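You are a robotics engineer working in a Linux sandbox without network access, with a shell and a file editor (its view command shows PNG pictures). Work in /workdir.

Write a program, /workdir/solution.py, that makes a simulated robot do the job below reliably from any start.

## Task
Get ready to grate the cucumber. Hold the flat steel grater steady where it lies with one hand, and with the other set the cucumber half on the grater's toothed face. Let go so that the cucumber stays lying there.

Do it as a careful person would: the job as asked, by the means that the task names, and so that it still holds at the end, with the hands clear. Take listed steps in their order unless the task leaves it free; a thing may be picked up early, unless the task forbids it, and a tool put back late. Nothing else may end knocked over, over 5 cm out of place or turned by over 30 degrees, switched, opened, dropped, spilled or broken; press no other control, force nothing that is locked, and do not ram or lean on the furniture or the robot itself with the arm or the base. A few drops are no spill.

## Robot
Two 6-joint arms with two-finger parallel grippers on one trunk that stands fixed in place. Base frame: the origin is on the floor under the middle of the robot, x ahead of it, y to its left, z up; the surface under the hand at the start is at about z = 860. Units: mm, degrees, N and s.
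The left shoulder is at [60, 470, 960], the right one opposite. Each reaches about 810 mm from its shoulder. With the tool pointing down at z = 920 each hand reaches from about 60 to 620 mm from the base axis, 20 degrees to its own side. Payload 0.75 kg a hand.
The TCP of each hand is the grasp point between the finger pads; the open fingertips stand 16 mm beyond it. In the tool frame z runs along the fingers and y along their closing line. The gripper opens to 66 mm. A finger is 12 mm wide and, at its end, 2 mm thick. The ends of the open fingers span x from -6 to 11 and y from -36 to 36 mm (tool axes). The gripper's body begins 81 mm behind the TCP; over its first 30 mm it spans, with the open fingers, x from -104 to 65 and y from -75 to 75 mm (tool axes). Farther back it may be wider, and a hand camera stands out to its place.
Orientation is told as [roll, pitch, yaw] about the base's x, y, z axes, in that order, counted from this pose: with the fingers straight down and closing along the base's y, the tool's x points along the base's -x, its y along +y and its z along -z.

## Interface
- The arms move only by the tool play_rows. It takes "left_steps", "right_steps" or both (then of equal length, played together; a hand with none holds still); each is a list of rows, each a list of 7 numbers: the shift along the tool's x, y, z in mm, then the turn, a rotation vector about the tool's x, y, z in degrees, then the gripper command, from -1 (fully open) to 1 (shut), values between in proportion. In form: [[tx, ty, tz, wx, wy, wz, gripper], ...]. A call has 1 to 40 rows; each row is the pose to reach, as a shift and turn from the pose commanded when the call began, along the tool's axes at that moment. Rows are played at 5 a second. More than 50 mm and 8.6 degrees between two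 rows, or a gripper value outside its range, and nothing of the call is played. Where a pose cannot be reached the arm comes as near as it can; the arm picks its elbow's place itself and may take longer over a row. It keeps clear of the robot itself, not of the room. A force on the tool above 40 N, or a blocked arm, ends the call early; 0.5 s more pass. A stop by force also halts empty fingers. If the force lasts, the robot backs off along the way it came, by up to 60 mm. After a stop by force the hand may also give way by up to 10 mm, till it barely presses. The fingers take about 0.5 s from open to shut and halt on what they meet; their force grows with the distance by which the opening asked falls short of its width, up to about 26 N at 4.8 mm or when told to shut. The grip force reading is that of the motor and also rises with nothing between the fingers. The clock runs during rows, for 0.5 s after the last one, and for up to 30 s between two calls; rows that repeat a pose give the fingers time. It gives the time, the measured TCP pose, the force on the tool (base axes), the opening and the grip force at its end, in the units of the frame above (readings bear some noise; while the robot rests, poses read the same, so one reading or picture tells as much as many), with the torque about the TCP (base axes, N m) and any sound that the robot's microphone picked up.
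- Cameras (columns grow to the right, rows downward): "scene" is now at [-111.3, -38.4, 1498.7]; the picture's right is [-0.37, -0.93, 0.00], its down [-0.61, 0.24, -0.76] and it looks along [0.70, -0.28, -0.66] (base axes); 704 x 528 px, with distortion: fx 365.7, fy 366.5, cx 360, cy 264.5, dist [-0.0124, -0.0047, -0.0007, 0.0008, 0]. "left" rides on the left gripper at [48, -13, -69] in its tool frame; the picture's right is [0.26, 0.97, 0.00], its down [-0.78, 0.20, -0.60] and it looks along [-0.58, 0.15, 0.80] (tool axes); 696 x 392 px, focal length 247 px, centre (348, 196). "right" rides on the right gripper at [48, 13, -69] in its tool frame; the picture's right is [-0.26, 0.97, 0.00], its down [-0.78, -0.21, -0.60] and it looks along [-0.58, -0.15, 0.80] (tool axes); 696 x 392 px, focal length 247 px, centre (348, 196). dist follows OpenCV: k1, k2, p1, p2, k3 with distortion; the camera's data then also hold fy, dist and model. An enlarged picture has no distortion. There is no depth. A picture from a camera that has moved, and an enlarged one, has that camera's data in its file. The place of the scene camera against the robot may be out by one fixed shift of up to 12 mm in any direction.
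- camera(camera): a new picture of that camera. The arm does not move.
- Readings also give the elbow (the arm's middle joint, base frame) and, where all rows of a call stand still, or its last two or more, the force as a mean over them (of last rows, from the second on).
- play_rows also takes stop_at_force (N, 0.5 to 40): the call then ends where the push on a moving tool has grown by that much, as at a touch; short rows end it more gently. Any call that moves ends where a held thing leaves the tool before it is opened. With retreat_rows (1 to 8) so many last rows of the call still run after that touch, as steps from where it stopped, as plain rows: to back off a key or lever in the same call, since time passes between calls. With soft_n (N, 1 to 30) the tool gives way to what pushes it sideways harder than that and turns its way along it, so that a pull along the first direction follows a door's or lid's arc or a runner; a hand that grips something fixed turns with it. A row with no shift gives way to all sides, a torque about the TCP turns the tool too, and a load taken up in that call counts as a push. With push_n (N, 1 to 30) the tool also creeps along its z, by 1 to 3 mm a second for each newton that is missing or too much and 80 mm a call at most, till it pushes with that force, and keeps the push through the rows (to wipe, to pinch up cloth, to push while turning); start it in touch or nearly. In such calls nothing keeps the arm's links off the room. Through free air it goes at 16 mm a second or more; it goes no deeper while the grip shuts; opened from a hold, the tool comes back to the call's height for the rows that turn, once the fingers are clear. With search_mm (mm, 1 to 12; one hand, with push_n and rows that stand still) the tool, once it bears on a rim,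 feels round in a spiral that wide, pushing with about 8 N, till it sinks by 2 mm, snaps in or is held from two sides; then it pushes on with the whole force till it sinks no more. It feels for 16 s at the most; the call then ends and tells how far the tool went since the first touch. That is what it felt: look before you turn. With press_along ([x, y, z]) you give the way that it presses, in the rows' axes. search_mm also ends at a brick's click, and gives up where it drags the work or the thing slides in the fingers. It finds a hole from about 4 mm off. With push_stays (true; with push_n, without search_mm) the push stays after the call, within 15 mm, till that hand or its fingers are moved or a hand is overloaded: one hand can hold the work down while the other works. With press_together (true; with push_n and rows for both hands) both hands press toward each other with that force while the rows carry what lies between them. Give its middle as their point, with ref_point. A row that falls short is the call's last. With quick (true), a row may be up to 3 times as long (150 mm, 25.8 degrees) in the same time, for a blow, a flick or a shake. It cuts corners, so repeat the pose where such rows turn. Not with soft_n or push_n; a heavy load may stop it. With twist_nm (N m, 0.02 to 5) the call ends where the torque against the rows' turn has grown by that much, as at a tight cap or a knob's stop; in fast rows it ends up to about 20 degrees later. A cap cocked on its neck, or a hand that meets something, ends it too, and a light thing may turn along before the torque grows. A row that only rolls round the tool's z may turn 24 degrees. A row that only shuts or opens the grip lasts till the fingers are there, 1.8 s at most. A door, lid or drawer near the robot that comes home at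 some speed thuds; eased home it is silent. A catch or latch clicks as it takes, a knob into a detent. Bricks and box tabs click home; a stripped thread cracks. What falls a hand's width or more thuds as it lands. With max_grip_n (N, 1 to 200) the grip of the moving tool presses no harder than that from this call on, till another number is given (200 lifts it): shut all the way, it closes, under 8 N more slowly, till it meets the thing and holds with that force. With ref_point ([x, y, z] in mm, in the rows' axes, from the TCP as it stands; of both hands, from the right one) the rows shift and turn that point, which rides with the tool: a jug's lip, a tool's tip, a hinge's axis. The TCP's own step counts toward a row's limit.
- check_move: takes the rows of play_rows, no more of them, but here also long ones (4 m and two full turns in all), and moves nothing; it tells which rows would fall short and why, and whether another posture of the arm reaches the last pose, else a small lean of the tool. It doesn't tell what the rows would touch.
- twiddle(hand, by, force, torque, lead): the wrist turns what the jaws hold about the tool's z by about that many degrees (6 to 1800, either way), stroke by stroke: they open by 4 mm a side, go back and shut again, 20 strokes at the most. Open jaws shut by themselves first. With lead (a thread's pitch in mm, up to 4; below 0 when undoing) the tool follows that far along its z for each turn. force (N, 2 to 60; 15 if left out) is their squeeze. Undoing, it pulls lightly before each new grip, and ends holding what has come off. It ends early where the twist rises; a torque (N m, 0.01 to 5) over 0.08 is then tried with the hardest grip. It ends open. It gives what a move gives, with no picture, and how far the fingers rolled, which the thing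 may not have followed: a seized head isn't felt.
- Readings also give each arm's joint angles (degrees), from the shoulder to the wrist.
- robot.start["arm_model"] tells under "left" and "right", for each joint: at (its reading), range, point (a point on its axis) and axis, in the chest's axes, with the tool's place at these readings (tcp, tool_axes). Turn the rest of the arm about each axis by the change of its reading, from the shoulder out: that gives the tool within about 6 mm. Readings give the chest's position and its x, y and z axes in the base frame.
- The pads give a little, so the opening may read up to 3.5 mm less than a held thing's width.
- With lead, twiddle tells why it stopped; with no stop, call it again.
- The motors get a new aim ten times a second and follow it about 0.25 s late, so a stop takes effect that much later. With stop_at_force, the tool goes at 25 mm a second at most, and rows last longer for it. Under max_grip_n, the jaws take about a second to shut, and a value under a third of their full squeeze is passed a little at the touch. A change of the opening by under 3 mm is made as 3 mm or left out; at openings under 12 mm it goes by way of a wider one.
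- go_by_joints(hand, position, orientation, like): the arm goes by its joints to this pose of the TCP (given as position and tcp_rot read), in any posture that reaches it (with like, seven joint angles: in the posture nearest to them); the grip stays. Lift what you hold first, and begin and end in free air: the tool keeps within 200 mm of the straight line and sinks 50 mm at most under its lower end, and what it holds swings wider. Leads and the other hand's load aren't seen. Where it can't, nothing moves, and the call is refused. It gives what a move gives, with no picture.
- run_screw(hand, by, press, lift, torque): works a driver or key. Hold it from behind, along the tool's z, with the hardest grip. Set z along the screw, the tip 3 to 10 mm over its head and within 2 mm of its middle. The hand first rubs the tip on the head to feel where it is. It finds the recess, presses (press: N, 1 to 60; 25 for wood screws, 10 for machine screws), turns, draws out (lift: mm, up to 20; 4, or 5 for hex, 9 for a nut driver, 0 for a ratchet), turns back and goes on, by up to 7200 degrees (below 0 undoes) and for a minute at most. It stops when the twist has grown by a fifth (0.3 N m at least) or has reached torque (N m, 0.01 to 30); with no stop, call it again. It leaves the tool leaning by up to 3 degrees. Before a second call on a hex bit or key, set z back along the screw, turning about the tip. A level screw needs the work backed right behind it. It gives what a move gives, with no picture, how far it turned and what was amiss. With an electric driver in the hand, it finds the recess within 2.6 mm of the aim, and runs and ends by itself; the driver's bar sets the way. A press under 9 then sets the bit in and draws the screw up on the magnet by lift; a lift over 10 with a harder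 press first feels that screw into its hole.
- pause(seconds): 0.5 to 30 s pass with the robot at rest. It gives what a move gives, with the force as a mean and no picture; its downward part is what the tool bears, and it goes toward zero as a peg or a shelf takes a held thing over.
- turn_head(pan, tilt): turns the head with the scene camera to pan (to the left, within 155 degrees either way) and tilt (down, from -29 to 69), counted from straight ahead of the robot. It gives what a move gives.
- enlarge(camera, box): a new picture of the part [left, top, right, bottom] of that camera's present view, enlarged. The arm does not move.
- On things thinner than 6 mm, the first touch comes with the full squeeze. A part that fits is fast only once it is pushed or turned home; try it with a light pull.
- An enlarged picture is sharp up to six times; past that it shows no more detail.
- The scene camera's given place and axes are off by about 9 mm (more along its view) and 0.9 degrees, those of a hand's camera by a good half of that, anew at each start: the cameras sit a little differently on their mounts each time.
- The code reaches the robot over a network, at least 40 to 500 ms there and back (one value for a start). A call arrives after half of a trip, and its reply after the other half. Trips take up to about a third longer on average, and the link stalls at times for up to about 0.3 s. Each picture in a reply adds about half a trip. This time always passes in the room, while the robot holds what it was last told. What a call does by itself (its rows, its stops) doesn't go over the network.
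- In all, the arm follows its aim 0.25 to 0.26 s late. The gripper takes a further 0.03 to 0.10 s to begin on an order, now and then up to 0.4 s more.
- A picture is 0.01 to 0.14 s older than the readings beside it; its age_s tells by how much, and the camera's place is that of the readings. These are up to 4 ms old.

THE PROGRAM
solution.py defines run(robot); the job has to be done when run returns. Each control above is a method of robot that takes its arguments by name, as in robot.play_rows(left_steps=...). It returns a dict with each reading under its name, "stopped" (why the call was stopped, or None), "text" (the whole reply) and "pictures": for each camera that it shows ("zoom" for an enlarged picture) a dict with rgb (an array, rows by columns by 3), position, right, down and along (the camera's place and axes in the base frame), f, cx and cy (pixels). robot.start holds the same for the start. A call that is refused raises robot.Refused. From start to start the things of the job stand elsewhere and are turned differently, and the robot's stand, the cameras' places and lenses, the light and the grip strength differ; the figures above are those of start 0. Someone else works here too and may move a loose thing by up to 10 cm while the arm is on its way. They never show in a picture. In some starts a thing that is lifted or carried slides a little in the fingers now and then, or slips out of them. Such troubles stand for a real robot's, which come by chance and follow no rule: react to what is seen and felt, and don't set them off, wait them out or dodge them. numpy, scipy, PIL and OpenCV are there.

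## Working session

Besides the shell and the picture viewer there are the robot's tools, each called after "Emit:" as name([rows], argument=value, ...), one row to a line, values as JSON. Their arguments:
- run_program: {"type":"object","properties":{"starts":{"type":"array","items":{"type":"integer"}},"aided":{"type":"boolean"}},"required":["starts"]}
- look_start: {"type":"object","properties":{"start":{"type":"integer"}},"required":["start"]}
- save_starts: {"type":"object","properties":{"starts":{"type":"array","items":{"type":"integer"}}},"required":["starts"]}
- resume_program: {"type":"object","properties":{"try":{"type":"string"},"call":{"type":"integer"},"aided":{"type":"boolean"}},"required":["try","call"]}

Start 0 reads:
clock: 0.0
left_position: [348.1, 692.7, 1039.1]
left_tcp_rot: [-1.4, 1.7, 0.0]
left_force: [0.4, 0.3, -0.5]
left_torque: [0.0, 0.01, 0.03]
left_finger_gap: 66.0
left_finger_force: 0.1
left_joint angles: [-37.8, 2.4, 0.0, 91.1, 0.0, 88.7, -37.8]
left_elbow: [116.9, 513.9, 1257.0]
right_position: [304.4, -181.4, 1111.8]
right_tcp_rot: [-0.4, 0.4, 0.2]
right_force: [-0.1, 0.7, 0.3]
right_torque: [-0.04, -0.02, -0.04]
right_finger_gap: 66.0
right_finger_force: 0.1
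right_joint angles: [49.7, 5.0, 0.0, 73.8, 0.1, 101.7, 49.5]
right_elbow: [115.1, -405.1, 1253.8]
chest position: [0.1, -0.1, 960.0]
chest axes: [[1.0, -0.0002, 0.0], [0.0002, 1.0, 0.0], [0.0, 0.0, 1.0]]
head pan, tilt: [-21.9, 41.0]
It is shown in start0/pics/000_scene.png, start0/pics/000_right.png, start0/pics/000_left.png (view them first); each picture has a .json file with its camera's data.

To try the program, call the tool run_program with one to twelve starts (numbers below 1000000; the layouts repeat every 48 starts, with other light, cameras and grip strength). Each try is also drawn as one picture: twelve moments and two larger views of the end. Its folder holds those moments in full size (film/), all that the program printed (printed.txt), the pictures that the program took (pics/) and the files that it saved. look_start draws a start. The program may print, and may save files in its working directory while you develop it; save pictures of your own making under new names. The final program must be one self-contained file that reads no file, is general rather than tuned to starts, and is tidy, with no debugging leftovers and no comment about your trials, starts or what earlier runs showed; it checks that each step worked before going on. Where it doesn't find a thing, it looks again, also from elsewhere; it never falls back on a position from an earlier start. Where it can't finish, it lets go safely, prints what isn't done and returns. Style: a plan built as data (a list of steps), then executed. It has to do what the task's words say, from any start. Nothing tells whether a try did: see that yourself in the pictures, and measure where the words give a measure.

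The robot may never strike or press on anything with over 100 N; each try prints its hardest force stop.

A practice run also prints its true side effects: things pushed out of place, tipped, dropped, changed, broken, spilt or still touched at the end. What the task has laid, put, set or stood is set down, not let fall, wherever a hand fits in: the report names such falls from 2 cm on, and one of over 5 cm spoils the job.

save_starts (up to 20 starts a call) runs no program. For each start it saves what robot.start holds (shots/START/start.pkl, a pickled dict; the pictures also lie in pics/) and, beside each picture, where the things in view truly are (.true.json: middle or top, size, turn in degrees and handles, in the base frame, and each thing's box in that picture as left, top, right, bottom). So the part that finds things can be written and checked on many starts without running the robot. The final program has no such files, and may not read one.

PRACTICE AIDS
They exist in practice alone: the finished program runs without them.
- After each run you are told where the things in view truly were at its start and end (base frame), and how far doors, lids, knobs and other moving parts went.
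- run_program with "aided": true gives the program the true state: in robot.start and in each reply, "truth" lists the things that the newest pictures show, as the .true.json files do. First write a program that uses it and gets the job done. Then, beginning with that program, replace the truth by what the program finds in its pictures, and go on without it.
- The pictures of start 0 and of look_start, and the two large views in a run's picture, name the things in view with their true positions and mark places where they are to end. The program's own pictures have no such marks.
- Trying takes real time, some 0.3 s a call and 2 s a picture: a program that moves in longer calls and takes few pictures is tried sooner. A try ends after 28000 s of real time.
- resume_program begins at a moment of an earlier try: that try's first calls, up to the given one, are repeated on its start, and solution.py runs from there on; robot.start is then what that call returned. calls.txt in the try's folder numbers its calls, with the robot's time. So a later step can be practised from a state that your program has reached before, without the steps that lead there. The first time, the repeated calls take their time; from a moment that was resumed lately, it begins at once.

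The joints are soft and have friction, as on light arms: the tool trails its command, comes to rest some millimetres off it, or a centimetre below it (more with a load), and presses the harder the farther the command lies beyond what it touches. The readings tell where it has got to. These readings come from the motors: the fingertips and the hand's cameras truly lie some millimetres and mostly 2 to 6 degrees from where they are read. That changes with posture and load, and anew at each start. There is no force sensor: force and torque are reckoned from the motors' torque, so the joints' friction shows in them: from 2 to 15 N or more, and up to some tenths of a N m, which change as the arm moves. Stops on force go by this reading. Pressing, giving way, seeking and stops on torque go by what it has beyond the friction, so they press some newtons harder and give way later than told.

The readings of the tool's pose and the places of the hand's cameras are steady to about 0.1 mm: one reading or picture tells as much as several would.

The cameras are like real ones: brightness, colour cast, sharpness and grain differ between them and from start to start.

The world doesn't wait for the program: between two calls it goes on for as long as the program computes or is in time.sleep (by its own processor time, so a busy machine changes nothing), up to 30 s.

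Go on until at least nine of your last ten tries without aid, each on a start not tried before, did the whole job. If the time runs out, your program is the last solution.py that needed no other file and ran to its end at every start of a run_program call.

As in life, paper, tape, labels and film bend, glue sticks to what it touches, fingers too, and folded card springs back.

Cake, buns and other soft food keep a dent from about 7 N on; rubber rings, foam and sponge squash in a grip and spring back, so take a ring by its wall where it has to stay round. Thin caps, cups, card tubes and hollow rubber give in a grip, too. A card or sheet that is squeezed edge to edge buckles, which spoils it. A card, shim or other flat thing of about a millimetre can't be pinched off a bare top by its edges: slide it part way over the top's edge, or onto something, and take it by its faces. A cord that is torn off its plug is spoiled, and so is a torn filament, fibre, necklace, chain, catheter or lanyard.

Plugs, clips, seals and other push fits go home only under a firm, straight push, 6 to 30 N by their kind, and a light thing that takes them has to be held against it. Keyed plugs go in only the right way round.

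```bash
cd /workdir; ls -laR . | head -50; cat start0/pics/*.json; nproc; free -g; python3 -c "import numpy, scipy, cv2, PIL; print(numpy.__version__, scipy.__version__, cv2.__version__, PIL.__version__)"; pip list 2>/dev/null
```

```text
.:
total 16
drwxr-xr-x  4 agent agent 4096 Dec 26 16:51 .
drwxr-xr-x 22 root  root  4096 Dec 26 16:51 ..
drwxr-xr-x  2 agent agent 4096 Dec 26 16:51 pics
drwxr-xr-x  3 agent agent 4096 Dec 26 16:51 start0

./pics:
total 8
drwxr-xr-x 2 agent agent 4096 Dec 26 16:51 .
drwxr-xr-x 4 agent agent 4096 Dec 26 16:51 ..

./start0:
total 12
drwxr-xr-x 3 agent agent 4096 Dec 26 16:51 .
drwxr-xr-x 4 agent agent 4096 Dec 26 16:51 ..
drwxr-xr-x 2 agent agent 4096 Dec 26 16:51 pics

./start0/pics:
total 1120
drwxr-xr-x 2 agent agent   4096 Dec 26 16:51 .
drwxr-xr-x 3 agent agent   4096 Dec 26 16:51 ..
-rw-r--r-- 1 agent agent    196 Jan  1  1970 000_left.json
-rw-r--r-- 1 agent agent 359451 Jan  1  1970 000_left.png
-rw-r--r-- 1 agent agent    199 Jan  1  1970 000_right.json
-rw-r--r-- 1 agent agent 317879 Jan  1  1970 000_right.png
-rw-r--r-- 1 agent agent    277 Jan  1  1970 000_scene.json
-rw-r--r-- 1 agent agent 442630 Jan  1  1970 000_scene.png
{"position": [302.9, 682.0, 1108.7], "right": [-0.2557, 0.9667, -0.0146], "down": [0.7929, 0.2183, 0.5689], "along": [0.5531, 0.134, -0.8222], "f": 247.4, "cx": 348.0, "cy": 196.0, "age_s": 0.034}{"position": [257.4, -168.5, 1180.9], "right": [0.2536, 0.9673, -0.0068], "down": [0.7795, -0.2002, 0.5934], "along": [0.5726, -0.1558, -0.8049], "f": 247.4, "cx": 348.0, "cy": 196.0, "age_s": 0.026}{"position": [-111.3, -38.4, 1498.7], "right": [-0.373, -0.9278, 0.0], "down": [-0.6081, 0.2445, -0.7553], "along": [0.7008, -0.2817, -0.6554], "f": 365.7, "cx": 360.0, "cy": 264.5, "fy": 366.5, "dist": [-0.0124, -0.0047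, -0.0007, 0.0008, 0], "model": "radial", "age_s": 0.035}2
               total        used        free      shared  buff/cache   available
Mem:               3           0           3           0           0           3
Swap:              0           0           0
2.3.5 1.16.1 4.12.0 12.3.0
```

View /workdir/start0/pics/000_scene.png

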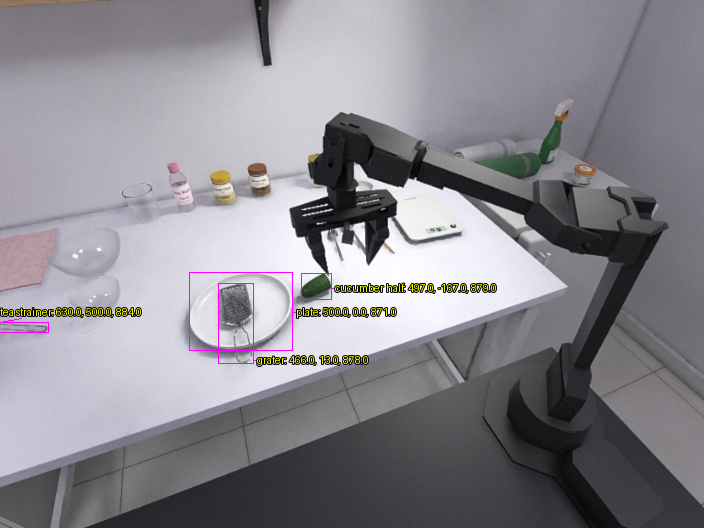

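View /workdir/start0/pics/000_right.png

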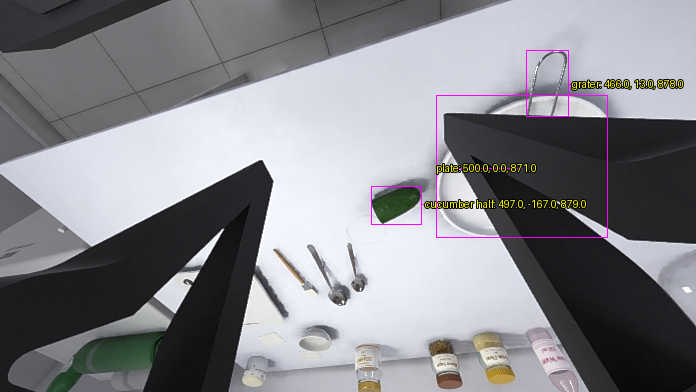

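View /workdir/start0/pics/000_left.png

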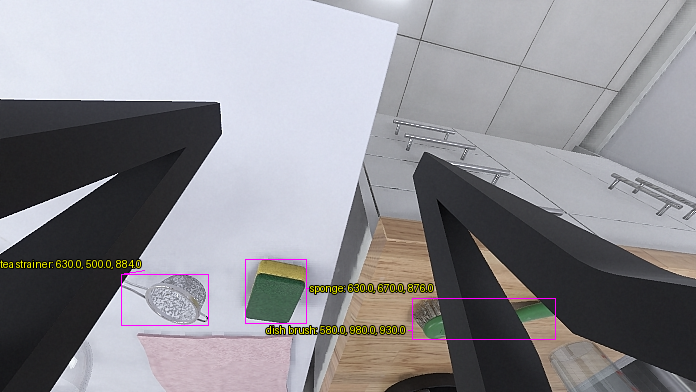

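Emit:
save_starts(starts=[0,1,2,3,4,5,6,7,8,9,10,11,12,13,14,15,16,17,18,19])

```text
shots/0: start.pkl, pics/000_scene.true.json, pics/000_right.true.json, pics/000_left.true.json
shots/1: start.pkl, pics/000_scene.true.json, pics/000_right.true.json, pics/000_left.true.json
shots/2: start.pkl, pics/000_scene.true.json, pics/000_right.true.json, pics/000_left.true.json
shots/3: start.pkl, pics/000_scene.true.json, pics/000_right.true.json, pics/000_left.true.json
shots/4: start.pkl, pics/000_scene.true.json, pics/000_right.true.json, pics/000_left.true.json
shots/5: start.pkl, pics/000_scene.true.json, pics/000_right.true.json, pics/000_left.true.json
shots/6: start.pkl, pics/000_scene.true.json, pics/000_right.true.json, pics/000_left.true.json
shots/7: start.pkl, pics/000_scene.true.json, pics/000_right.true.json, pics/000_left.true.json
shots/8: start.pkl, pics/000_scene.true.json, pics/000_right.true.json, pics/000_left.true.json
shots/9: start.pkl, pics/000_scene.true.json, pics/000_right.true.json, pics/000_left.true.json
shots/10: start.pkl, pics/000_scene.true.json, pics/000_right.true.json, pics/000_left.true.json
shots/11: start.pkl, pics/000_scene.true.json, pics/000_right.true.json, pics/000_left.true.json
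shots/12: start.pkl, pics/000_scene.true.json, pics/000_right.true.json, pics/000_left.true.json
shots/13: start.pkl, pics/000_scene.true.json, pics/000_right.true.json, pics/000_left.true.json
shots/14: start.pkl, pics/000_scene.true.json, pics/000_right.true.json, pics/000_left.true.json
shots/15: start.pkl, pics/000_scene.true.json, pics/000_right.true.json, pics/000_left.true.json
shots/16: start.pkl, pics/000_scene.true.json, pics/000_right.true.json, pics/000_left.true.json
shots/17: start.pkl, pics/000_scene.true.json, pics/000_right.true.json, pics/000_left.true.json
shots/18: start.pkl, pics/000_scene.true.json, pics/000_right.true.json, pics/000_left.true.json
shots/19: start.pkl, pics/000_scene.true.json, pics/000_right.true.json, pics/000_left.true.json
```

```bash
cd /workdir; ls shots/0 shots/0/pics; cat shots/0/pics/*.true.json; python3 -c "
import pickle,pprint
s=pickle.load(open('shots/0/start.pkl','rb'))
for k,v in s.items():
    if k=='pictures':
        for c,p in v.items(): print(c,{a:(b if a!='rgb' else b.shape) for a,b in p.items()})
    else: print(k,':',v)
"
```

```text
shots/0:
pics
start.pkl

shots/0/pics:
000_left.json
000_left.png
000_left.true.json
000_right.json
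000_right.png
000_right.true.json
000_scene.json
000_scene.png
000_scene.true.json
{"time_s": 0.0, "things": [{"name": "grater", "centre": [466.0, 13.0, 878.0], "size": [69.0, 249.0, 6.0], "yaw": -90.0, "tilt": 5, "foot_top_z": [865.0, 891.0]}, {"name": "cucumber half", "centre": [497.0, -167.0, 879.0], "size": [71.0, 41.0, 41.0], "yaw": -75.0, "tilt": 3, "foot_top_z": [857.0, 902.0]}, {"name": "sponge", "centre": [630.0, 670.0, 876.0], "corners": [[679.0, 692.0, 863.0], [591.0, 707.0, 863.0], [581.0, 648.0, 877.0], [669.0, 633.0, 889.0]], "top_z": 892.0, "box": [245, 259, 306, 323]}, {"name": "plate", "centre": [500.0, 0.0, 871.0], "size": [223.0, 223.0, 22.0], "yaw": -90.0, "tilt": 0, "foot_top_z": [860.0, 882.0]}, {"name": "dish brush", "centre": [580.0, 980.0, 930.0], "size": [250.0, 50.0, 39.0], "yaw": -82.0, "tilt": 0, "foot_top_z": [910.0, 949.0], "handles": [[570.0, 1044.0, 923.0]], "box": [412, 298, 555, 339]}, {"name": "tea strainer", "centre": [630.0, 500.0, 884.0], "size": [184.0, 65.0, 47.0], "yaw": 75.0, "tilt": 0, "foot_top_z": [860.0, 907.0], "handles": [[620.0, 461.0, 874.0]], "box": [121, 274, 208, 325]}]}{"time_s": 0.0, "things": [{"name": "grater", "centre": [466.0, 13.0, 878.0], "size": [69.0, 249.0, 6.0], "yaw": -90.0, "tilt": 5, "foot_top_z": [865.0, 891.0], "box": [526, 50, 568, 116]}, {"name": "cucumber half", "centre": [497.0, -167.0, 879.0], "size": [71.0, 41.0, 41.0], "yaw": -75.0, "tilt": 3, "foot_top_z": [857.0, 902.0], "box": [371, 186, 421, 224]}, {"name": "sponge", "centre": [630.0, 670.0, 876.0], "corners": [[679.0, 692.0, 863.0], [591.0, 707.0, 863.0], [581.0, 648.0, 877.0], [669.0, 633.0, 889.0]], "top_z": 892.0}, {"name": "plate", "centre": [500.0, 0.0, 871.0], "size": [223.0, 223.0, 22.0], "yaw": -90.0, "tilt": 0, "foot_top_z": [860.0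, 882.0], "box": [436, 95, 607, 237]}, {"name": "dish brush", "centre": [580.0, 980.0, 930.0], "size": [250.0, 50.0, 39.0], "yaw": -82.0, "tilt": 0, "foot_top_z": [910.0, 949.0], "handles": [[570.0, 1044.0, 923.0]]}, {"name": "tea strainer", "centre": [630.0, 500.0, 884.0], "size": [184.0, 65.0, 47.0], "yaw": 75.0, "tilt": 0, "foot_top_z": [860.0, 907.0], "handles": [[620.0, 461.0, 874.0]]}]}{"time_s": 0.0, "things": [{"name": "grater", "centre": [466.0, 13.0, 878.0], "size": [69.0, 249.0, 6.0], "yaw": -90.0, "tilt": 5, "foot_top_z": [865.0, 891.0], "box": [218, 283, 253, 363]}, {"name": "cucumber half", "centre": [497.0, -167.0, 879.0], "size": [71.0, 41.0, 41.0], "yaw": -75.0, "tilt": 3, "foot_top_z": [857.0, 902.0], "box": [301, 273, 331, 299]}, {"name": "sponge", "centre": [630.0, 670.0, 876.0], "corners": [[679.0, 692.0, 863.0], [591.0, 707.0, 863.0], [581.0, 648.0, 877.0], [669.0, 633.0, 889.0]], "top_z": 892.0}, {"name": "plate", "centre": [500.0, 0.0, 871.0], "size": [223.0, 223.0, 22.0], "yaw": -90.0, "tilt": 0, "foot_top_z": [860.0, 882.0], "box": [189, 272, 292, 350]}, {"name": "dish brush", "centre": [580.0, 980.0, 930.0], "size": [250.0, 50.0, 39.0], "yaw": -82.0, "tilt": 0, "foot_top_z": [910.0, 949.0], "handles": [[570.0, 1044.0, 923.0]]}, {"name": "tea strainer", "centre": [630.0, 500.0, 884.0], "size": [184.0, 65.0, 47.0], "yaw": 75.0, "tilt": 0, "foot_top_z": [860.0, 907.0], "handles": [[620.0, 461.0, 874.0]], "box": [-6, 322, 48, 332]}]}stopped : None
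text : clock: 0.0
left_position: [348.1, 692.7, 1039.1]
left_tcp_rot: [-1.4, 1.7, 0.0]
left_force: [0.4, 0.3, -0.5]
left_torque: [0.0, 0.01, 0.03]
left_finger_gap: 66.0
left_finger_force: 0.1
left_joint angles: [-37.8, 2.4, 0.0, 91.1, 0.0, 88.7, -37.8]
left_elbow: [116.9, 513.9, 1257.0]
right_position: [304.4, -181.4, 1111.8]
right_tcp_rot: [-0.4, 0.4, 0.2]
right_force: [-0.1, 0.7, 0.3]
right_torque: [-0.04, -0.02, -0.04]
right_finger_gap: 66.0
right_finger_force: 0.1
right_joint angles: [49.7, 5.0, 0.0, 73.8, 0.1, 101.7, 49.5]
right_elbow: [115.1, -405.1, 1253.8]
chest position: [0.1, -0.1, 960.0]
chest axes: [[1.0, -0.0002, 0.0], [0.0002, 1.0, 0.0], [0.0, 0.0, 1.0]]
head pan, tilt: [-21.9, 41.0]
clock : 0.0
left_position : [348.1, 692.7, 1039.1]
left_tcp_rot : [-1.4, 1.7, 0.0]
left_force : [0.4, 0.3, -0.5]
left_torque : [0.0, 0.01, 0.03]
left_finger_gap : 66.0
left_finger_force : 0.1
left_joint angles : [-37.8, 2.4, 0.0, 91.1, 0.0, 88.7, -37.8]
left_elbow : [116.9, 513.9, 1257.0]
right_position : [304.4, -181.4, 1111.8]
right_tcp_rot : [-0.4, 0.4, 0.2]
right_force : [-0.1, 0.7, 0.3]
right_torque : [-0.04, -0.02, -0.04]
right_finger_gap : 66.0
right_finger_force : 0.1
right_joint angles : [49.7, 5.0, 0.0, 73.8, 0.1, 101.7, 49.5]
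right_elbow : [115.1, -405.1, 1253.8]
chest position : [0.1, -0.1, 960.0]
chest axes : [[1.0, -0.0002, 0.0], [0.0002, 1.0, 0.0], [0.0, 0.0, 1.0]]
head pan, tilt : [-21.9, 41.0]
scene {'position': array([-111.3,  -38.4, 1498.7]), 'right': array([-0.373 , -0.9278,  0.    ]), 'down': array([-0.6081,  0.2445, -0.7553]), 'along': array([ 0.7008, -0.2817, -0.6554]), 'f': 365.7, 'cx': 360.0, 'cy': 264.5, 'fy': 366.5, 'dist': array([-0.0124, -0.0047, -0.0007,  0.0008,  0.    ]), 'model': 'radial', 'age_s': 0.035, 'rgb': (528, 704, 3)}
right {'position': array([ 257.4, -168.5, 1180.9]), 'right': array([ 0.2536,  0.9673, -0.0068]), 'down': array([ 0.7795, -0.2002,  0.5934]), 'along': array([ 0.5726, -0.1558, -0.8049]), 'f': 247.4, 'cx': 348.0, 'cy': 196.0, 'age_s': 0.026, 'rgb': (392, 696, 3)}
left {'position': array([ 302.9,  682. , 1108.7]), 'right': array([-0.2557,  0.9667, -0.0146]), 'down': array([0.7929, 0.2183, 0.5689]), 'along': array([ 0.5531,  0.134 , -0.8222]), 'f': 247.4, 'cx': 348.0, 'cy': 196.0, 'age_s': 0.034, 'rgb': (392, 696, 3)}
arm_model : {'left': {'at': [-37.75, 2.41, 0.0, 91.13, 0.0, 88.68, -37.78], 'range': [[-175.0, 175.0], [-104.0, 70.0], [0.0, 0.0], [2.0, 178.0], [-175.0, 175.0], [-105.0, 126.0], [-175.0, 175.0]], 'point': [[60.0, 470.0, -48.0], [60.0, 470.0, 0.0], [60.0, 470.0, 0.0], [117.0, 514.1, 297.2], [274.9, 636.4, 284.9], [353.8, 697.5, 278.7], [350.6, 695.0, 174.0]], 'axis': [[0.0, 0.0, -1.0], [-0.6122, 0.7907, 0.0], [0.0, 0.0, 0.0], [-0.6122, 0.7907, 0.0], [-0.7892, -0.6111, 0.0617], [-0.6122, 0.7907, 0.0], [0.0307, 0.0238, 0.9992]], 'slides': [False, False, False, False, False, False, False], 'tcp': [347.7, 692.7, 79.1], 'tool_axes': [[-0.9996, 0.0001, 0.0299], [-0.0006, 0.9997, -0.0238], [-0.0299, -0.0238, -0.9993]]}, 'right': {'at': [49.75, 5.04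, 0.0, 73.78, 0.05, 101.74, 49.53], 'range': [[-175.0, 175.0], [-104.0, 70.0], [0.0, 0.0], [2.0, 178.0], [-175.0, 175.0], [-105.0, 126.0], [-175.0, 175.0]], 'point': [[60.0, -470.0, -48.1], [60.0, -470.0, 0.0], [60.0, -470.0, 0.0], [115.4, -404.6, 293.6], [242.1, -254.9, 332.4], [305.5, -180.0, 351.8], [304.8, -180.7, 247.0]], 'axis': [[0.0, 0.0, 1.0], [-0.7632, 0.6462, 0.0], [0.0, 0.0, 0.0], [-0.7632, 0.6462, 0.0], [0.6339, 0.7487, 0.1939], [-0.7633, 0.646, 0.0009], [-0.007, -0.0069, -1.0]], 'slides': [False, False, False, False, False, False, False], 'tcp': [304.2, -181.4, 152.0], 'tool_axes': [[-1.0, -0.0031, 0.0063], [-0.0032, 1.0, -0.0069], [-0.0062, -0.0069, -1.0]]}}
```

Emit:
save_starts(starts=[20,21,22,23,24,25,26,27,28,29,30,31,32,33,34,35])

```text
shots/20: start.pkl, pics/000_scene.true.json, pics/000_right.true.json, pics/000_left.true.json
shots/21: start.pkl, pics/000_scene.true.json, pics/000_right.true.json, pics/000_left.true.json
shots/22: start.pkl, pics/000_scene.true.json, pics/000_right.true.json, pics/000_left.true.json
shots/23: start.pkl, pics/000_scene.true.json, pics/000_right.true.json, pics/000_left.true.json
shots/24: start.pkl, pics/000_scene.true.json, pics/000_right.true.json, pics/000_left.true.json
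shots/25: start.pkl, pics/000_scene.true.json, pics/000_right.true.json, pics/000_left.true.json
shots/26: start.pkl, pics/000_scene.true.json, pics/000_right.true.json, pics/000_left.true.json
shots/27: start.pkl, pics/000_scene.true.json, pics/000_right.true.json, pics/000_left.true.json
shots/28: start.pkl, pics/000_scene.true.json, pics/000_right.true.json, pics/000_left.true.json
shots/29: start.pkl, pics/000_scene.true.json, pics/000_right.true.json, pics/000_left.true.json
shots/30: start.pkl, pics/000_scene.true.json, pics/000_right.true.json, pics/000_left.true.json
shots/31: start.pkl, pics/000_scene.true.json, pics/000_right.true.json, pics/000_left.true.json
shots/32: start.pkl, pics/000_scene.true.json, pics/000_right.true.json, pics/000_left.true.json
shots/33: start.pkl, pics/000_scene.true.json, pics/000_right.true.json, pics/000_left.true.json
shots/34: start.pkl, pics/000_scene.true.json, pics/000_right.true.json, pics/000_left.true.json
shots/35: start.pkl, pics/000_scene.true.json, pics/000_right.true.json, pics/000_left.true.json
```

```bash
cd /workdir; mkdir -p dev; cat > dev/ls.py <<'E'
import pickle,json,sys
import numpy as np
from PIL import Image, ImageDraw
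for i in range(36):
    s=pickle.load(open(f'shots/{i}/start.pkl','rb'))
    t=json.load(open(f'shots/{i}/pics/000_scene.true.json'))
    d={x['name']:x for x in t['things']}
    def f(n):
        x=d.get(n)
        if not x: return n+' none'
        return f"{n[:3]} {[int(v) for v in x['centre']]} {[int(v) for v in x.get('size',[])]} y{x.get('yaw')} t{x.get('tilt')} {[int(v) for v in x.get('foot_top_z')]}"
    print(i,f('grater'),'|',f('cucumber half'),'|',f('plate'))
    print('     ',[ (n,[int(v) for v in d[n]['centre']]) for n in d if n not in('grater','cucumber half','plate')], s['left_position'],s['right_position'],s['head pan, tilt'],s['chest position'],s['pictures']['scene']['position'])
for k in range(3):
    im=Image.new('RGB',(704*4*3//4,528*3*3//4))
    for j in range(12):
        i=k*12+j
        s=pickle.load(open(f'shots/{i}/start.pkl','rb'))
        a=Image.fromarray(s['pictures']['scene']['rgb']).resize((528,396),Image.LANCZOS)
        ImageDraw.Draw(a).text((5,5),str(i),fill='red')
        im.paste(a,((j%4)*528,(j//4)*396))
    im.save(f'dev/m{k}.png')
E
python3 dev/ls.py
```

```text
0 gra [466, 13, 878] [69, 249, 6] y-90.0 t5 [865, 891] | cuc [497, -167, 879] [71, 41, 41] y-75.0 t3 [857, 902] | pla [500, 0, 871] [223, 223, 22] y-90.0 t0 [860, 882]
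      [('sponge', [630, 670, 876]), ('dish brush', [580, 980, 930]), ('tea strainer', [630, 500, 884])] [348.1, 692.7, 1039.1] [304.4, -181.4, 1111.8] [-21.9, 41.0] [0.1, -0.1, 960.0] [-111.3  -38.4 1498.7]
1 gra [466, 13, 878] [69, 249, 6] y-90.0 t5 [865, 891] | cuc [580, -188, 879] [71, 41, 41] y106.0 t3 [857, 902] | pla [500, 0, 871] [223, 223, 22] y-90.0 t0 [860, 882]
      [('small glass bowl', [640, 300, 884]), ('teaspoon', [650, -275, 867])] [329.5, 130.7, 1051.8] [313.8, -165.2, 1053.1] [-12.2, 36.0] [0.0, -0.2, 959.8] [-101.9  -22.8 1507.7]
2 gra [466, 13, 878] [69, 249, 6] y-90.0 t5 [865, 891] | cuc [512, -326, 879] [71, 41, 41] y-102.0 t3 [857, 902] | pla [500, 0, 871] [223, 223, 22] y-90.0 t0 [860, 882]
      [('sponge', [630, 670, 876]), ('tea strainer', [630, 500, 884]), ('teaspoon', [650, -275, 867]), ('dish brush', [580, 980, 930]), ('mask brush', [640, -396, 864]), ('spoon', [660, -335, 869])] [368.9, 663.2, 1039.8] [361.2, -210.8, 1052.8] [-21.9, 44.8] [0.0, -0.1, 960.1] [-115.  -37. 1492.]
3 gra [516, -36, 878] [69, 249, 6] y-90.0 t5 [865, 891] | cuc [563, -227, 879] [71, 41, 41] y90.0 t3 [857, 902] | pla [550, -50, 871] [223, 223, 22] y-90.0 t0 [860, 882]
      [('teaspoon', [700, -325, 867])] [280.2, 77.7, 1089.0] [340.3, -242.7, 1082.9] [-18.1, 48.1] [-0.1, 0.1, 959.9] [-116.5  -29.6 1486.3]
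4 gra [416, 13, 878] [69, 249, 6] y-90.0 t5 [865, 891] | cuc [339, -281, 879] [71, 41, 41] y-82.0 t3 [857, 902] | pla [450, 0, 871] [223, 223, 22] y-90.0 t0 [860, 882]
      [('teaspoon', [600, -275, 867]), ('spoon', [610, -335, 869]), ('mask brush', [590, -396, 864]), ('small glass bowl', [590, 300, 884])] [284.6, 57.1, 1050.4] [360.9, -211.9, 1052.8] [-10.9, 53.7] [0.1, -0.0, 960.1] [-120.4  -16.6 1477.3]
5 gra [466, -36, 878] [69, 249, 6] y-90.0 t5 [865, 891] | cuc [446, -293, 879] [71, 41, 41] y140.0 t3 [857, 902] | pla [500, -50, 871] [223, 223, 22] y-90.0 t0 [860, 882]
      [('small glass bowl', [640, 250, 884])] [285.8, 52.3, 1076.7] [292.0, -200.6, 1107.1] [-13.8, 44.8] [0.1, 0.2, 960.0] [-110.8  -23.7 1491.8]
6 gra [516, 64, 878] [69, 249, 6] y-90.0 t5 [865, 891] | cuc [495, -247, 879] [71, 41, 41] y135.0 t3 [857, 902] | pla [550, 50, 871] [223, 223, 22] y-90.0 t0 [860, 882]
      [('sponge', [680, 720, 876]), ('tea strainer', [680, 550, 884]), ('dish brush', [630, 1030, 930]), ('teaspoon', [700, -225, 867])] [342.4, 699.9, 1038.0] [324.9, -139.5, 1052.9] [-2.2, 41.4] [-0.0, -0.1, 959.8] [-104.4   -3.9 1497.9]
7 gra [516, 14, 878] [69, 249, 6] y-90.0 t5 [865, 891] | cuc [460, -166, 879] [71, 41, 41] y97.0 t3 [857, 902] | pla [550, 0, 871] [223, 223, 22] y-90.0 t0 [860, 882]
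      [('small glass bowl', [690, 300, 884])] [327.9, 134.8, 1052.5] [311.1, -170.1, 1123.9] [-20.8, 45.8] [0.1, 0.1, 960.1] [-115.5  -34.7 1490.1]
8 gra [516, 14, 878] [69, 249, 6] y-90.0 t5 [865, 891] | cuc [609, -177, 879] [71, 41, 41] y-83.0 t3 [857, 902] | pla [550, 0, 871] [223, 223, 22] y-90.0 t0 [860, 882]
      [('teaspoon', [700, -275, 867]), ('mask brush', [691, -396, 864]), ('spoon', [710, -335, 869]), ('small glass bowl', [690, 300, 884])] [335.7, 111.9, 1051.1] [359.8, -213.8, 1053.1] [-15.7, 48.4] [0.0, 0.2, 960.0] [-115.7  -25.7 1485.6]
9 gra [466, 63, 878] [69, 249, 6] y-90.0 t5 [865, 891] | cuc [455, -284, 879] [71, 41, 41] y28.0 t3 [857, 902] | pla [500, 50, 871] [223, 223, 22] y-90.0 t0 [860, 882]
      [('teaspoon', [650, -225, 867]), ('mask brush', [640, -346, 864]), ('spoon', [660, -285, 869]), ('small glass bowl', [640, 350, 884])] [330.6, 127.3, 1052.0] [349.9, -229.6, 1082.5] [5.5, 55.3] [0.1, 0.0, 960.0] [-121.5    8.3 1474.8]
10 gra [416, 64, 878] [69, 249, 6] y-90.0 t5 [865, 891] | cuc [395, -257, 879] [71, 41, 41] y-114.0 t3 [857, 902] | pla [450, 50, 871] [223, 223, 22] y-90.0 t0 [860, 882]
      [('teaspoon', [600, -225, 867]), ('spoon', [610, -285, 869]), ('mask brush', [591, -346, 864])] [282.7, 65.3, 1051.7] [322.5, -145.4, 1052.4] [-11.9, 51.3] [0.0, 0.0, 959.9] [-117.7  -18.9 1481.1]
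11 gra [416, 13, 878] [69, 249, 6] y-90.0 t5 [865, 891] | cuc [414, -334, 879] [71, 41, 41] y-57.0 t3 [857, 902] | pla [450, 0, 871] [223, 223, 22] y-90.0 t0 [860, 882]
      [('sponge', [580, 670, 876]), ('tea strainer', [580, 500, 884]), ('dish brush', [530, 980, 930]), ('teaspoon', [600, -275, 867])] [374.3, 653.2, 1038.8] [297.7, -192.3, 1133.2] [-13.5, 56.2] [0.1, 0.1, 960.0] [-124.6  -19.7 1473.6]
12 gra [466, 13, 878] [69, 249, 6] y-90.0 t5 [865, 891] | cuc [388, -250, 879] [71, 41, 41] y38.0 t3 [857, 902] | pla [500, 0, 871] [223, 223, 22] y-90.0 t0 [860, 882]
      [('small glass bowl', [640, 300, 884])] [335.2, 114.8, 1052.2] [285.7, -210.3, 1137.5] [-7.6, 59.0] [-0.0, -0.2, 959.9] [-127.2  -10.6 1469.4]
13 gra [516, 63, 878] [69, 249, 6] y-90.0 t5 [865, 891] | cuc [617, -153, 879] [71, 41, 41] y-175.0 t3 [857, 902] | pla [550, 50, 871] [223, 223, 22] y-90.0 t0 [860, 882]
      [] [263.6, 121.9, 1102.2] [314.9, -162.5, 1053.2] [-5.1, 53.7] [0.1, 0.0, 959.8] [-119.3   -7.8 1477.3]
14 gra [416, 63, 878] [69, 249, 6] y-90.0 t5 [865, 891] | cuc [535, -130, 879] [71, 41, 41] y-107.0 t3 [857, 902] | pla [450, 50, 871] [223, 223, 22] y-90.0 t0 [860, 882]
      [('teaspoon', [600, -225, 867]), ('small glass bowl', [590, 350, 884]), ('spoon', [610, -285, 869]), ('mask brush', [590, -346, 864])] [329.0, 132.5, 1052.4] [328.9, -129.8, 1051.8] [3.9, 50.5] [-0.0, -0.1, 960.0] [-115.     6.4 1482.3]
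15 gra [466, -37, 878] [69, 249, 6] y-90.0 t5 [865, 891] | cuc [558, -248, 879] [71, 41, 41] y-172.0 t3 [857, 902] | pla [500, -50, 871] [223, 223, 22] y-90.0 t0 [860, 882]
      [('small glass bowl', [640, 250, 884])] [284.5, 55.4, 1051.0] [304.7, -180.6, 1104.8] [-1.0, 55.1] [0.2, -0.1, 960.2] [-120.8   -1.6 1475.2]
16 gra [516, 14, 878] [69, 249, 6] y-90.0 t5 [865, 891] | cuc [568, -315, 879] [71, 41, 41] y64.0 t3 [857, 902] | pla [550, 0, 871] [223, 223, 22] y-90.0 t0 [860, 882]
      [('small glass bowl', [690, 300, 884])] [334.3, 118.0, 1051.6] [258.3, -131.9, 1106.3] [-19.3, 39.8] [0.0, -0.1, 959.9] [-108.7  -34.4 1500.7]
17 gra [516, 14, 878] [69, 249, 6] y-90.0 t5 [865, 891] | cuc [614, -202, 879] [71, 41, 41] y97.0 t3 [857, 902] | pla [550, 0, 871] [223, 223, 22] y-90.0 t0 [860, 882]
      [('small glass bowl', [690, 300, 884]), ('teaspoon', [700, -275, 867])] [334.8, 115.6, 1051.5] [347.3, -233.3, 1091.9] [-12.9, 41.1] [-0.0, -0.1, 960.0] [-106.6  -22.9 1498.5]
18 gra [466, 14, 878] [69, 249, 6] y-90.0 t5 [865, 891] | cuc [449, -199, 879] [71, 41, 41] y131.0 t3 [857, 902] | pla [500, 0, 871] [223, 223, 22] y-90.0 t0 [860, 882]
      [('teaspoon', [650, -275, 867]), ('mask brush', [641, -396, 864]), ('spoon', [660, -335, 869])] [278.6, 80.9, 1051.9] [348.8, -231.0, 1078.2] [-15.2, 44.3] [-0.1, 0.1, 960.0] [-110.9  -26.1 1492.7]
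19 gra [466, 64, 878] [69, 249, 6] y-90.0 t5 [865, 891] | cuc [527, -146, 879] [71, 41, 41] y-22.0 t3 [857, 902] | pla [500, 50, 871] [223, 223, 22] y-90.0 t0 [860, 882]
      [('small glass bowl', [640, 350, 884])] [320.2, 152.0, 1052.6] [269.6, -106.8, 1104.0] [-13.3, 54.6] [-0.2, -0.1, 959.8] [-122.4  -20.  1476. ]
20 gra [416, -36, 878] [69, 249, 6] y-90.0 t5 [865, 891] | cuc [491, -212, 879] [71, 41, 41] y-179.0 t3 [857, 902] | pla [450, -50, 871] [223, 223, 22] y-90.0 t0 [860, 882]
      [('small glass bowl', [590, 250, 884]), ('teaspoon', [600, -325, 867]), ('spoon', [610, -385, 869]), ('mask brush', [591, -446, 864])] [337.6, 108.7, 1051.4] [338.4, -246.4, 1104.3] [-10.3, 56.2] [-0.0, -0.1, 960.0] [-123.7  -15.2 1473.6]
21 gra [466, 64, 878] [69, 249, 6] y-90.0 t5 [865, 891] | cuc [354, -154, 879] [71, 41, 41] y-13.0 t3 [857, 902] | pla [500, 50, 871] [223, 223, 22] y-90.0 t0 [860, 882]
      [('teaspoon', [650, -225, 867]), ('mask brush', [641, -346, 864]), ('spoon', [660, -285, 869])] [265.9, 116.9, 1076.0] [320.2, -151.4, 1053.1] [-9.9, 51.7] [-0.1, -0.2, 960.0] [-117.6  -15.6 1480.3]
22 gra [416, -37, 878] [69, 249, 6] y-90.0 t5 [865, 891] | cuc [337, -280, 879] [71, 41, 41] y-126.0 t3 [857, 902] | pla [450, -50, 871] [223, 223, 22] y-90.0 t0 [860, 882]
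      [('teaspoon', [600, -325, 867]), ('spoon', [610, -385, 869]), ('mask brush', [590, -446, 864]), ('small glass bowl', [590, 250, 884])] [288.7, 32.2, 1051.3] [348.1, -231.8, 1053.5] [-26.1, 55.9] [0.1, -0.0, 960.1] [-130.7  -37.4 1474. ]
23 gra [516, 13, 878] [69, 249, 6] y-90.0 t5 [865, 891] | cuc [468, -256, 879] [71, 41, 41] y-41.0 t3 [857, 902] | pla [550, 0, 871] [223, 223, 22] y-90.0 t0 [860, 882]
      [] [275.0, 94.5, 1105.3] [315.2, -161.9, 1052.2] [-16.9, 41.8] [-0.0, 0.0, 959.8] [-109.2  -29.7 1497. ]
24 gra [466, 64, 878] [69, 249, 6] y-90.0 t5 [865, 891] | cuc [445, -285, 879] [71, 41, 41] y-168.0 t3 [857, 902] | pla [500, 50, 871] [223, 223, 22] y-90.0 t0 [860, 882]
      [('sponge', [630, 720, 876]), ('tea strainer', [630, 550, 884]), ('teaspoon', [650, -225, 867]), ('dish brush', [580, 1030, 930]), ('mask brush', [641, -346, 864]), ('spoon', [660, -285, 869])] [350.4, 689.0, 1038.2] [323.6, -143.8, 1052.8] [-17.6, 43.9] [0.0, 0.0, 960.2] [-111.6  -30.3 1493.4]
25 gra [516, 63, 878] [69, 249, 6] y-90.0 t5 [865, 891] | cuc [495, -191, 879] [71, 41, 41] y32.0 t3 [857, 902] | pla [550, 50, 871] [223, 223, 22] y-90.0 t0 [860, 882]
      [('teaspoon', [700, -225, 867]), ('mask brush', [690, -346, 864]), ('spoon', [710, -285, 869])] [324.8, 141.1, 1052.3] [363.1, -207.8, 1052.4] [-17.1, 43.7] [0.1, -0.1, 959.9] [-111.2  -29.4 1493.7]
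26 gra [516, 64, 878] [69, 249, 6] y-90.0 t5 [865, 891] | cuc [556, -210, 879] [71, 41, 41] y112.0 t3 [857, 902] | pla [550, 50, 871] [223, 223, 22] y-90.0 t0 [860, 882]
      [('teaspoon', [700, -225, 867]), ('small glass bowl', [690, 350, 884])] [318.7, 156.1, 1053.2] [327.6, -135.5, 1052.3] [2.2, 43.0] [0.2, -0.0, 960.1] [-106.1    4.  1495. ]
27 gra [466, 13, 878] [69, 249, 6] y-90.0 t5 [865, 891] | cuc [388, -234, 879] [71, 41, 41] y-106.0 t3 [857, 902] | pla [500, 0, 871] [223, 223, 22] y-90.0 t0 [860, 882]
      [('small glass bowl', [640, 300, 884]), ('teaspoon', [650, -275, 867])] [332.7, 120.3, 1052.0] [305.5, -178.6, 1090.6] [-12.3, 46.8] [-0.2, -0.1, 959.9] [-112.4  -20.6 1488.4]
28 gra [416, 164, 878] [69, 249, 6] y-90.0 t5 [865, 891] | cuc [401, -182, 879] [71, 41, 41] y127.0 t3 [857, 902] | pla [450, 150, 871] [223, 223, 22] y-90.0 t0 [860, 882]
      [('teaspoon', [600, -125, 867]), ('mask brush', [591, -246, 864]), ('spoon', [610, -185, 869]), ('small glass bowl', [590, 450, 884])] [299.3, 190.2, 1088.8] [330.1, -128.9, 1052.6] [-3.3, 47.1] [-0.0, 0.0, 960.0] [-110.7   -5.5 1488. ]
29 gra [466, -37, 878] [69, 249, 6] y-90.0 t5 [865, 891] | cuc [521, -307, 879] [71, 41, 41] y152.0 t3 [857, 902] | pla [500, -50, 871] [223, 223, 22] y-90.0 t0 [860, 882]
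      [] [286.5, 48.8, 1083.2] [278.2, -219.4, 1158.7] [-10.6, 51.8] [-0.2, -0.0, 960.0] [-118.   -16.6 1480.3]
30 gra [466, 64, 878] [69, 249, 6] y-90.0 t5 [865, 891] | cuc [539, -121, 879] [71, 41, 41] y9.0 t3 [857, 902] | pla [500, 50, 871] [223, 223, 22] y-90.0 t0 [860, 882]
      [('teaspoon', [650, -225, 867]), ('mask brush', [641, -346, 864]), ('spoon', [660, -285, 869])] [266.6, 113.8, 1087.6] [324.6, -142.1, 1051.7] [-10.0, 42.1] [-0.2, -0.1, 960.0] [-106.6  -17.7 1496.6]
31 gra [416, 163, 878] [69, 249, 6] y-90.0 t5 [865, 891] | cuc [436, -50, 879] [71, 41, 41] y-137.0 t3 [857, 902] | pla [450, 150, 871] [223, 223, 22] y-90.0 t0 [860, 882]
      [('small glass bowl', [590, 450, 884]), ('teaspoon', [600, -125, 867]), ('large glass bowl', [750, 485, 895]), ('mask brush', [590, -246, 864]), ('spoon', [610, -185, 869]), ('tea strainer', [580, 650, 884])] [420.0, 336.4, 1052.3] [277.2, -85.4, 1051.9] [-7.0, 43.4] [0.2, 0.1, 959.9] [-107.2  -12.2 1494.2]
32 gra [416, -37, 878] [69, 249, 6] y-90.0 t5 [865, 891] | cuc [362, -306, 879] [71, 41, 41] y-86.0 t3 [857, 902] | pla [450, -50, 871] [223, 223, 22] y-90.0 t0 [860, 882]
      [('small glass bowl', [590, 250, 884]), ('teaspoon', [600, -325, 867])] [289.7, 15.7, 1050.3] [289.4, -204.5, 1108.9] [-4.8, 52.1] [-0.2, 0.0, 959.9] [-117.1   -7.5 1479.8]
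33 gra [466, 64, 878] [69, 249, 6] y-90.0 t5 [865, 891] | cuc [487, -189, 879] [71, 41, 41] y47.0 t3 [857, 902] | pla [500, 50, 871] [223, 223, 22] y-90.0 t0 [860, 882]
      [('teaspoon', [650, -225, 867]), ('mask brush', [641, -346, 864]), ('spoon', [660, -285, 869]), ('small glass bowl', [640, 350, 884])] [332.3, 124.3, 1051.9] [362.1, -208.9, 1052.7] [-16.3, 49.2] [0.1, -0.0, 960.2] [-116.8  -26.4 1484.4]
34 gra [466, 14, 878] [69, 249, 6] y-90.0 t5 [865, 891] | cuc [423, -194, 879] [71, 41, 41] y101.0 t3 [857, 902] | pla [500, 0, 871] [223, 223, 22] y-90.0 t0 [860, 882]
      [('sponge', [630, 670, 876]), ('tea strainer', [630, 500, 884]), ('dish brush', [580, 980, 930]), ('teaspoon', [650, -275, 867]), ('mask brush', [641, -396, 864]), ('spoon', [660, -335, 869])] [351.0, 688.1, 1039.2] [346.1, -235.8, 1092.0] [-5.7, 46.9] [-0.1, -0.1, 960.1] [-110.8   -9.5 1488.2]
35 gra [416, -37, 878] [69, 249, 6] y-90.0 t5 [865, 891] | cuc [440, -265, 879] [71, 41, 41] y-40.0 t3 [857, 902] | pla [450, -50, 871] [223, 223, 22] y-90.0 t0 [860, 882]
      [('teaspoon', [600, -325, 867]), ('spoon', [610, -385, 869]), ('mask brush', [590, -446, 864]), ('small glass bowl', [590, 250, 884]), ('kitchen scale tare button', [540, -659, 879]), ('kitchen scale', [630, -610, 869])] [284.3, 57.0, 1051.9] [404.1, -288.6, 1052.9] [-26.8, 48.6] [0.1, -0.1, 960.0] [-122.6  -42.7 1485.5]
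```

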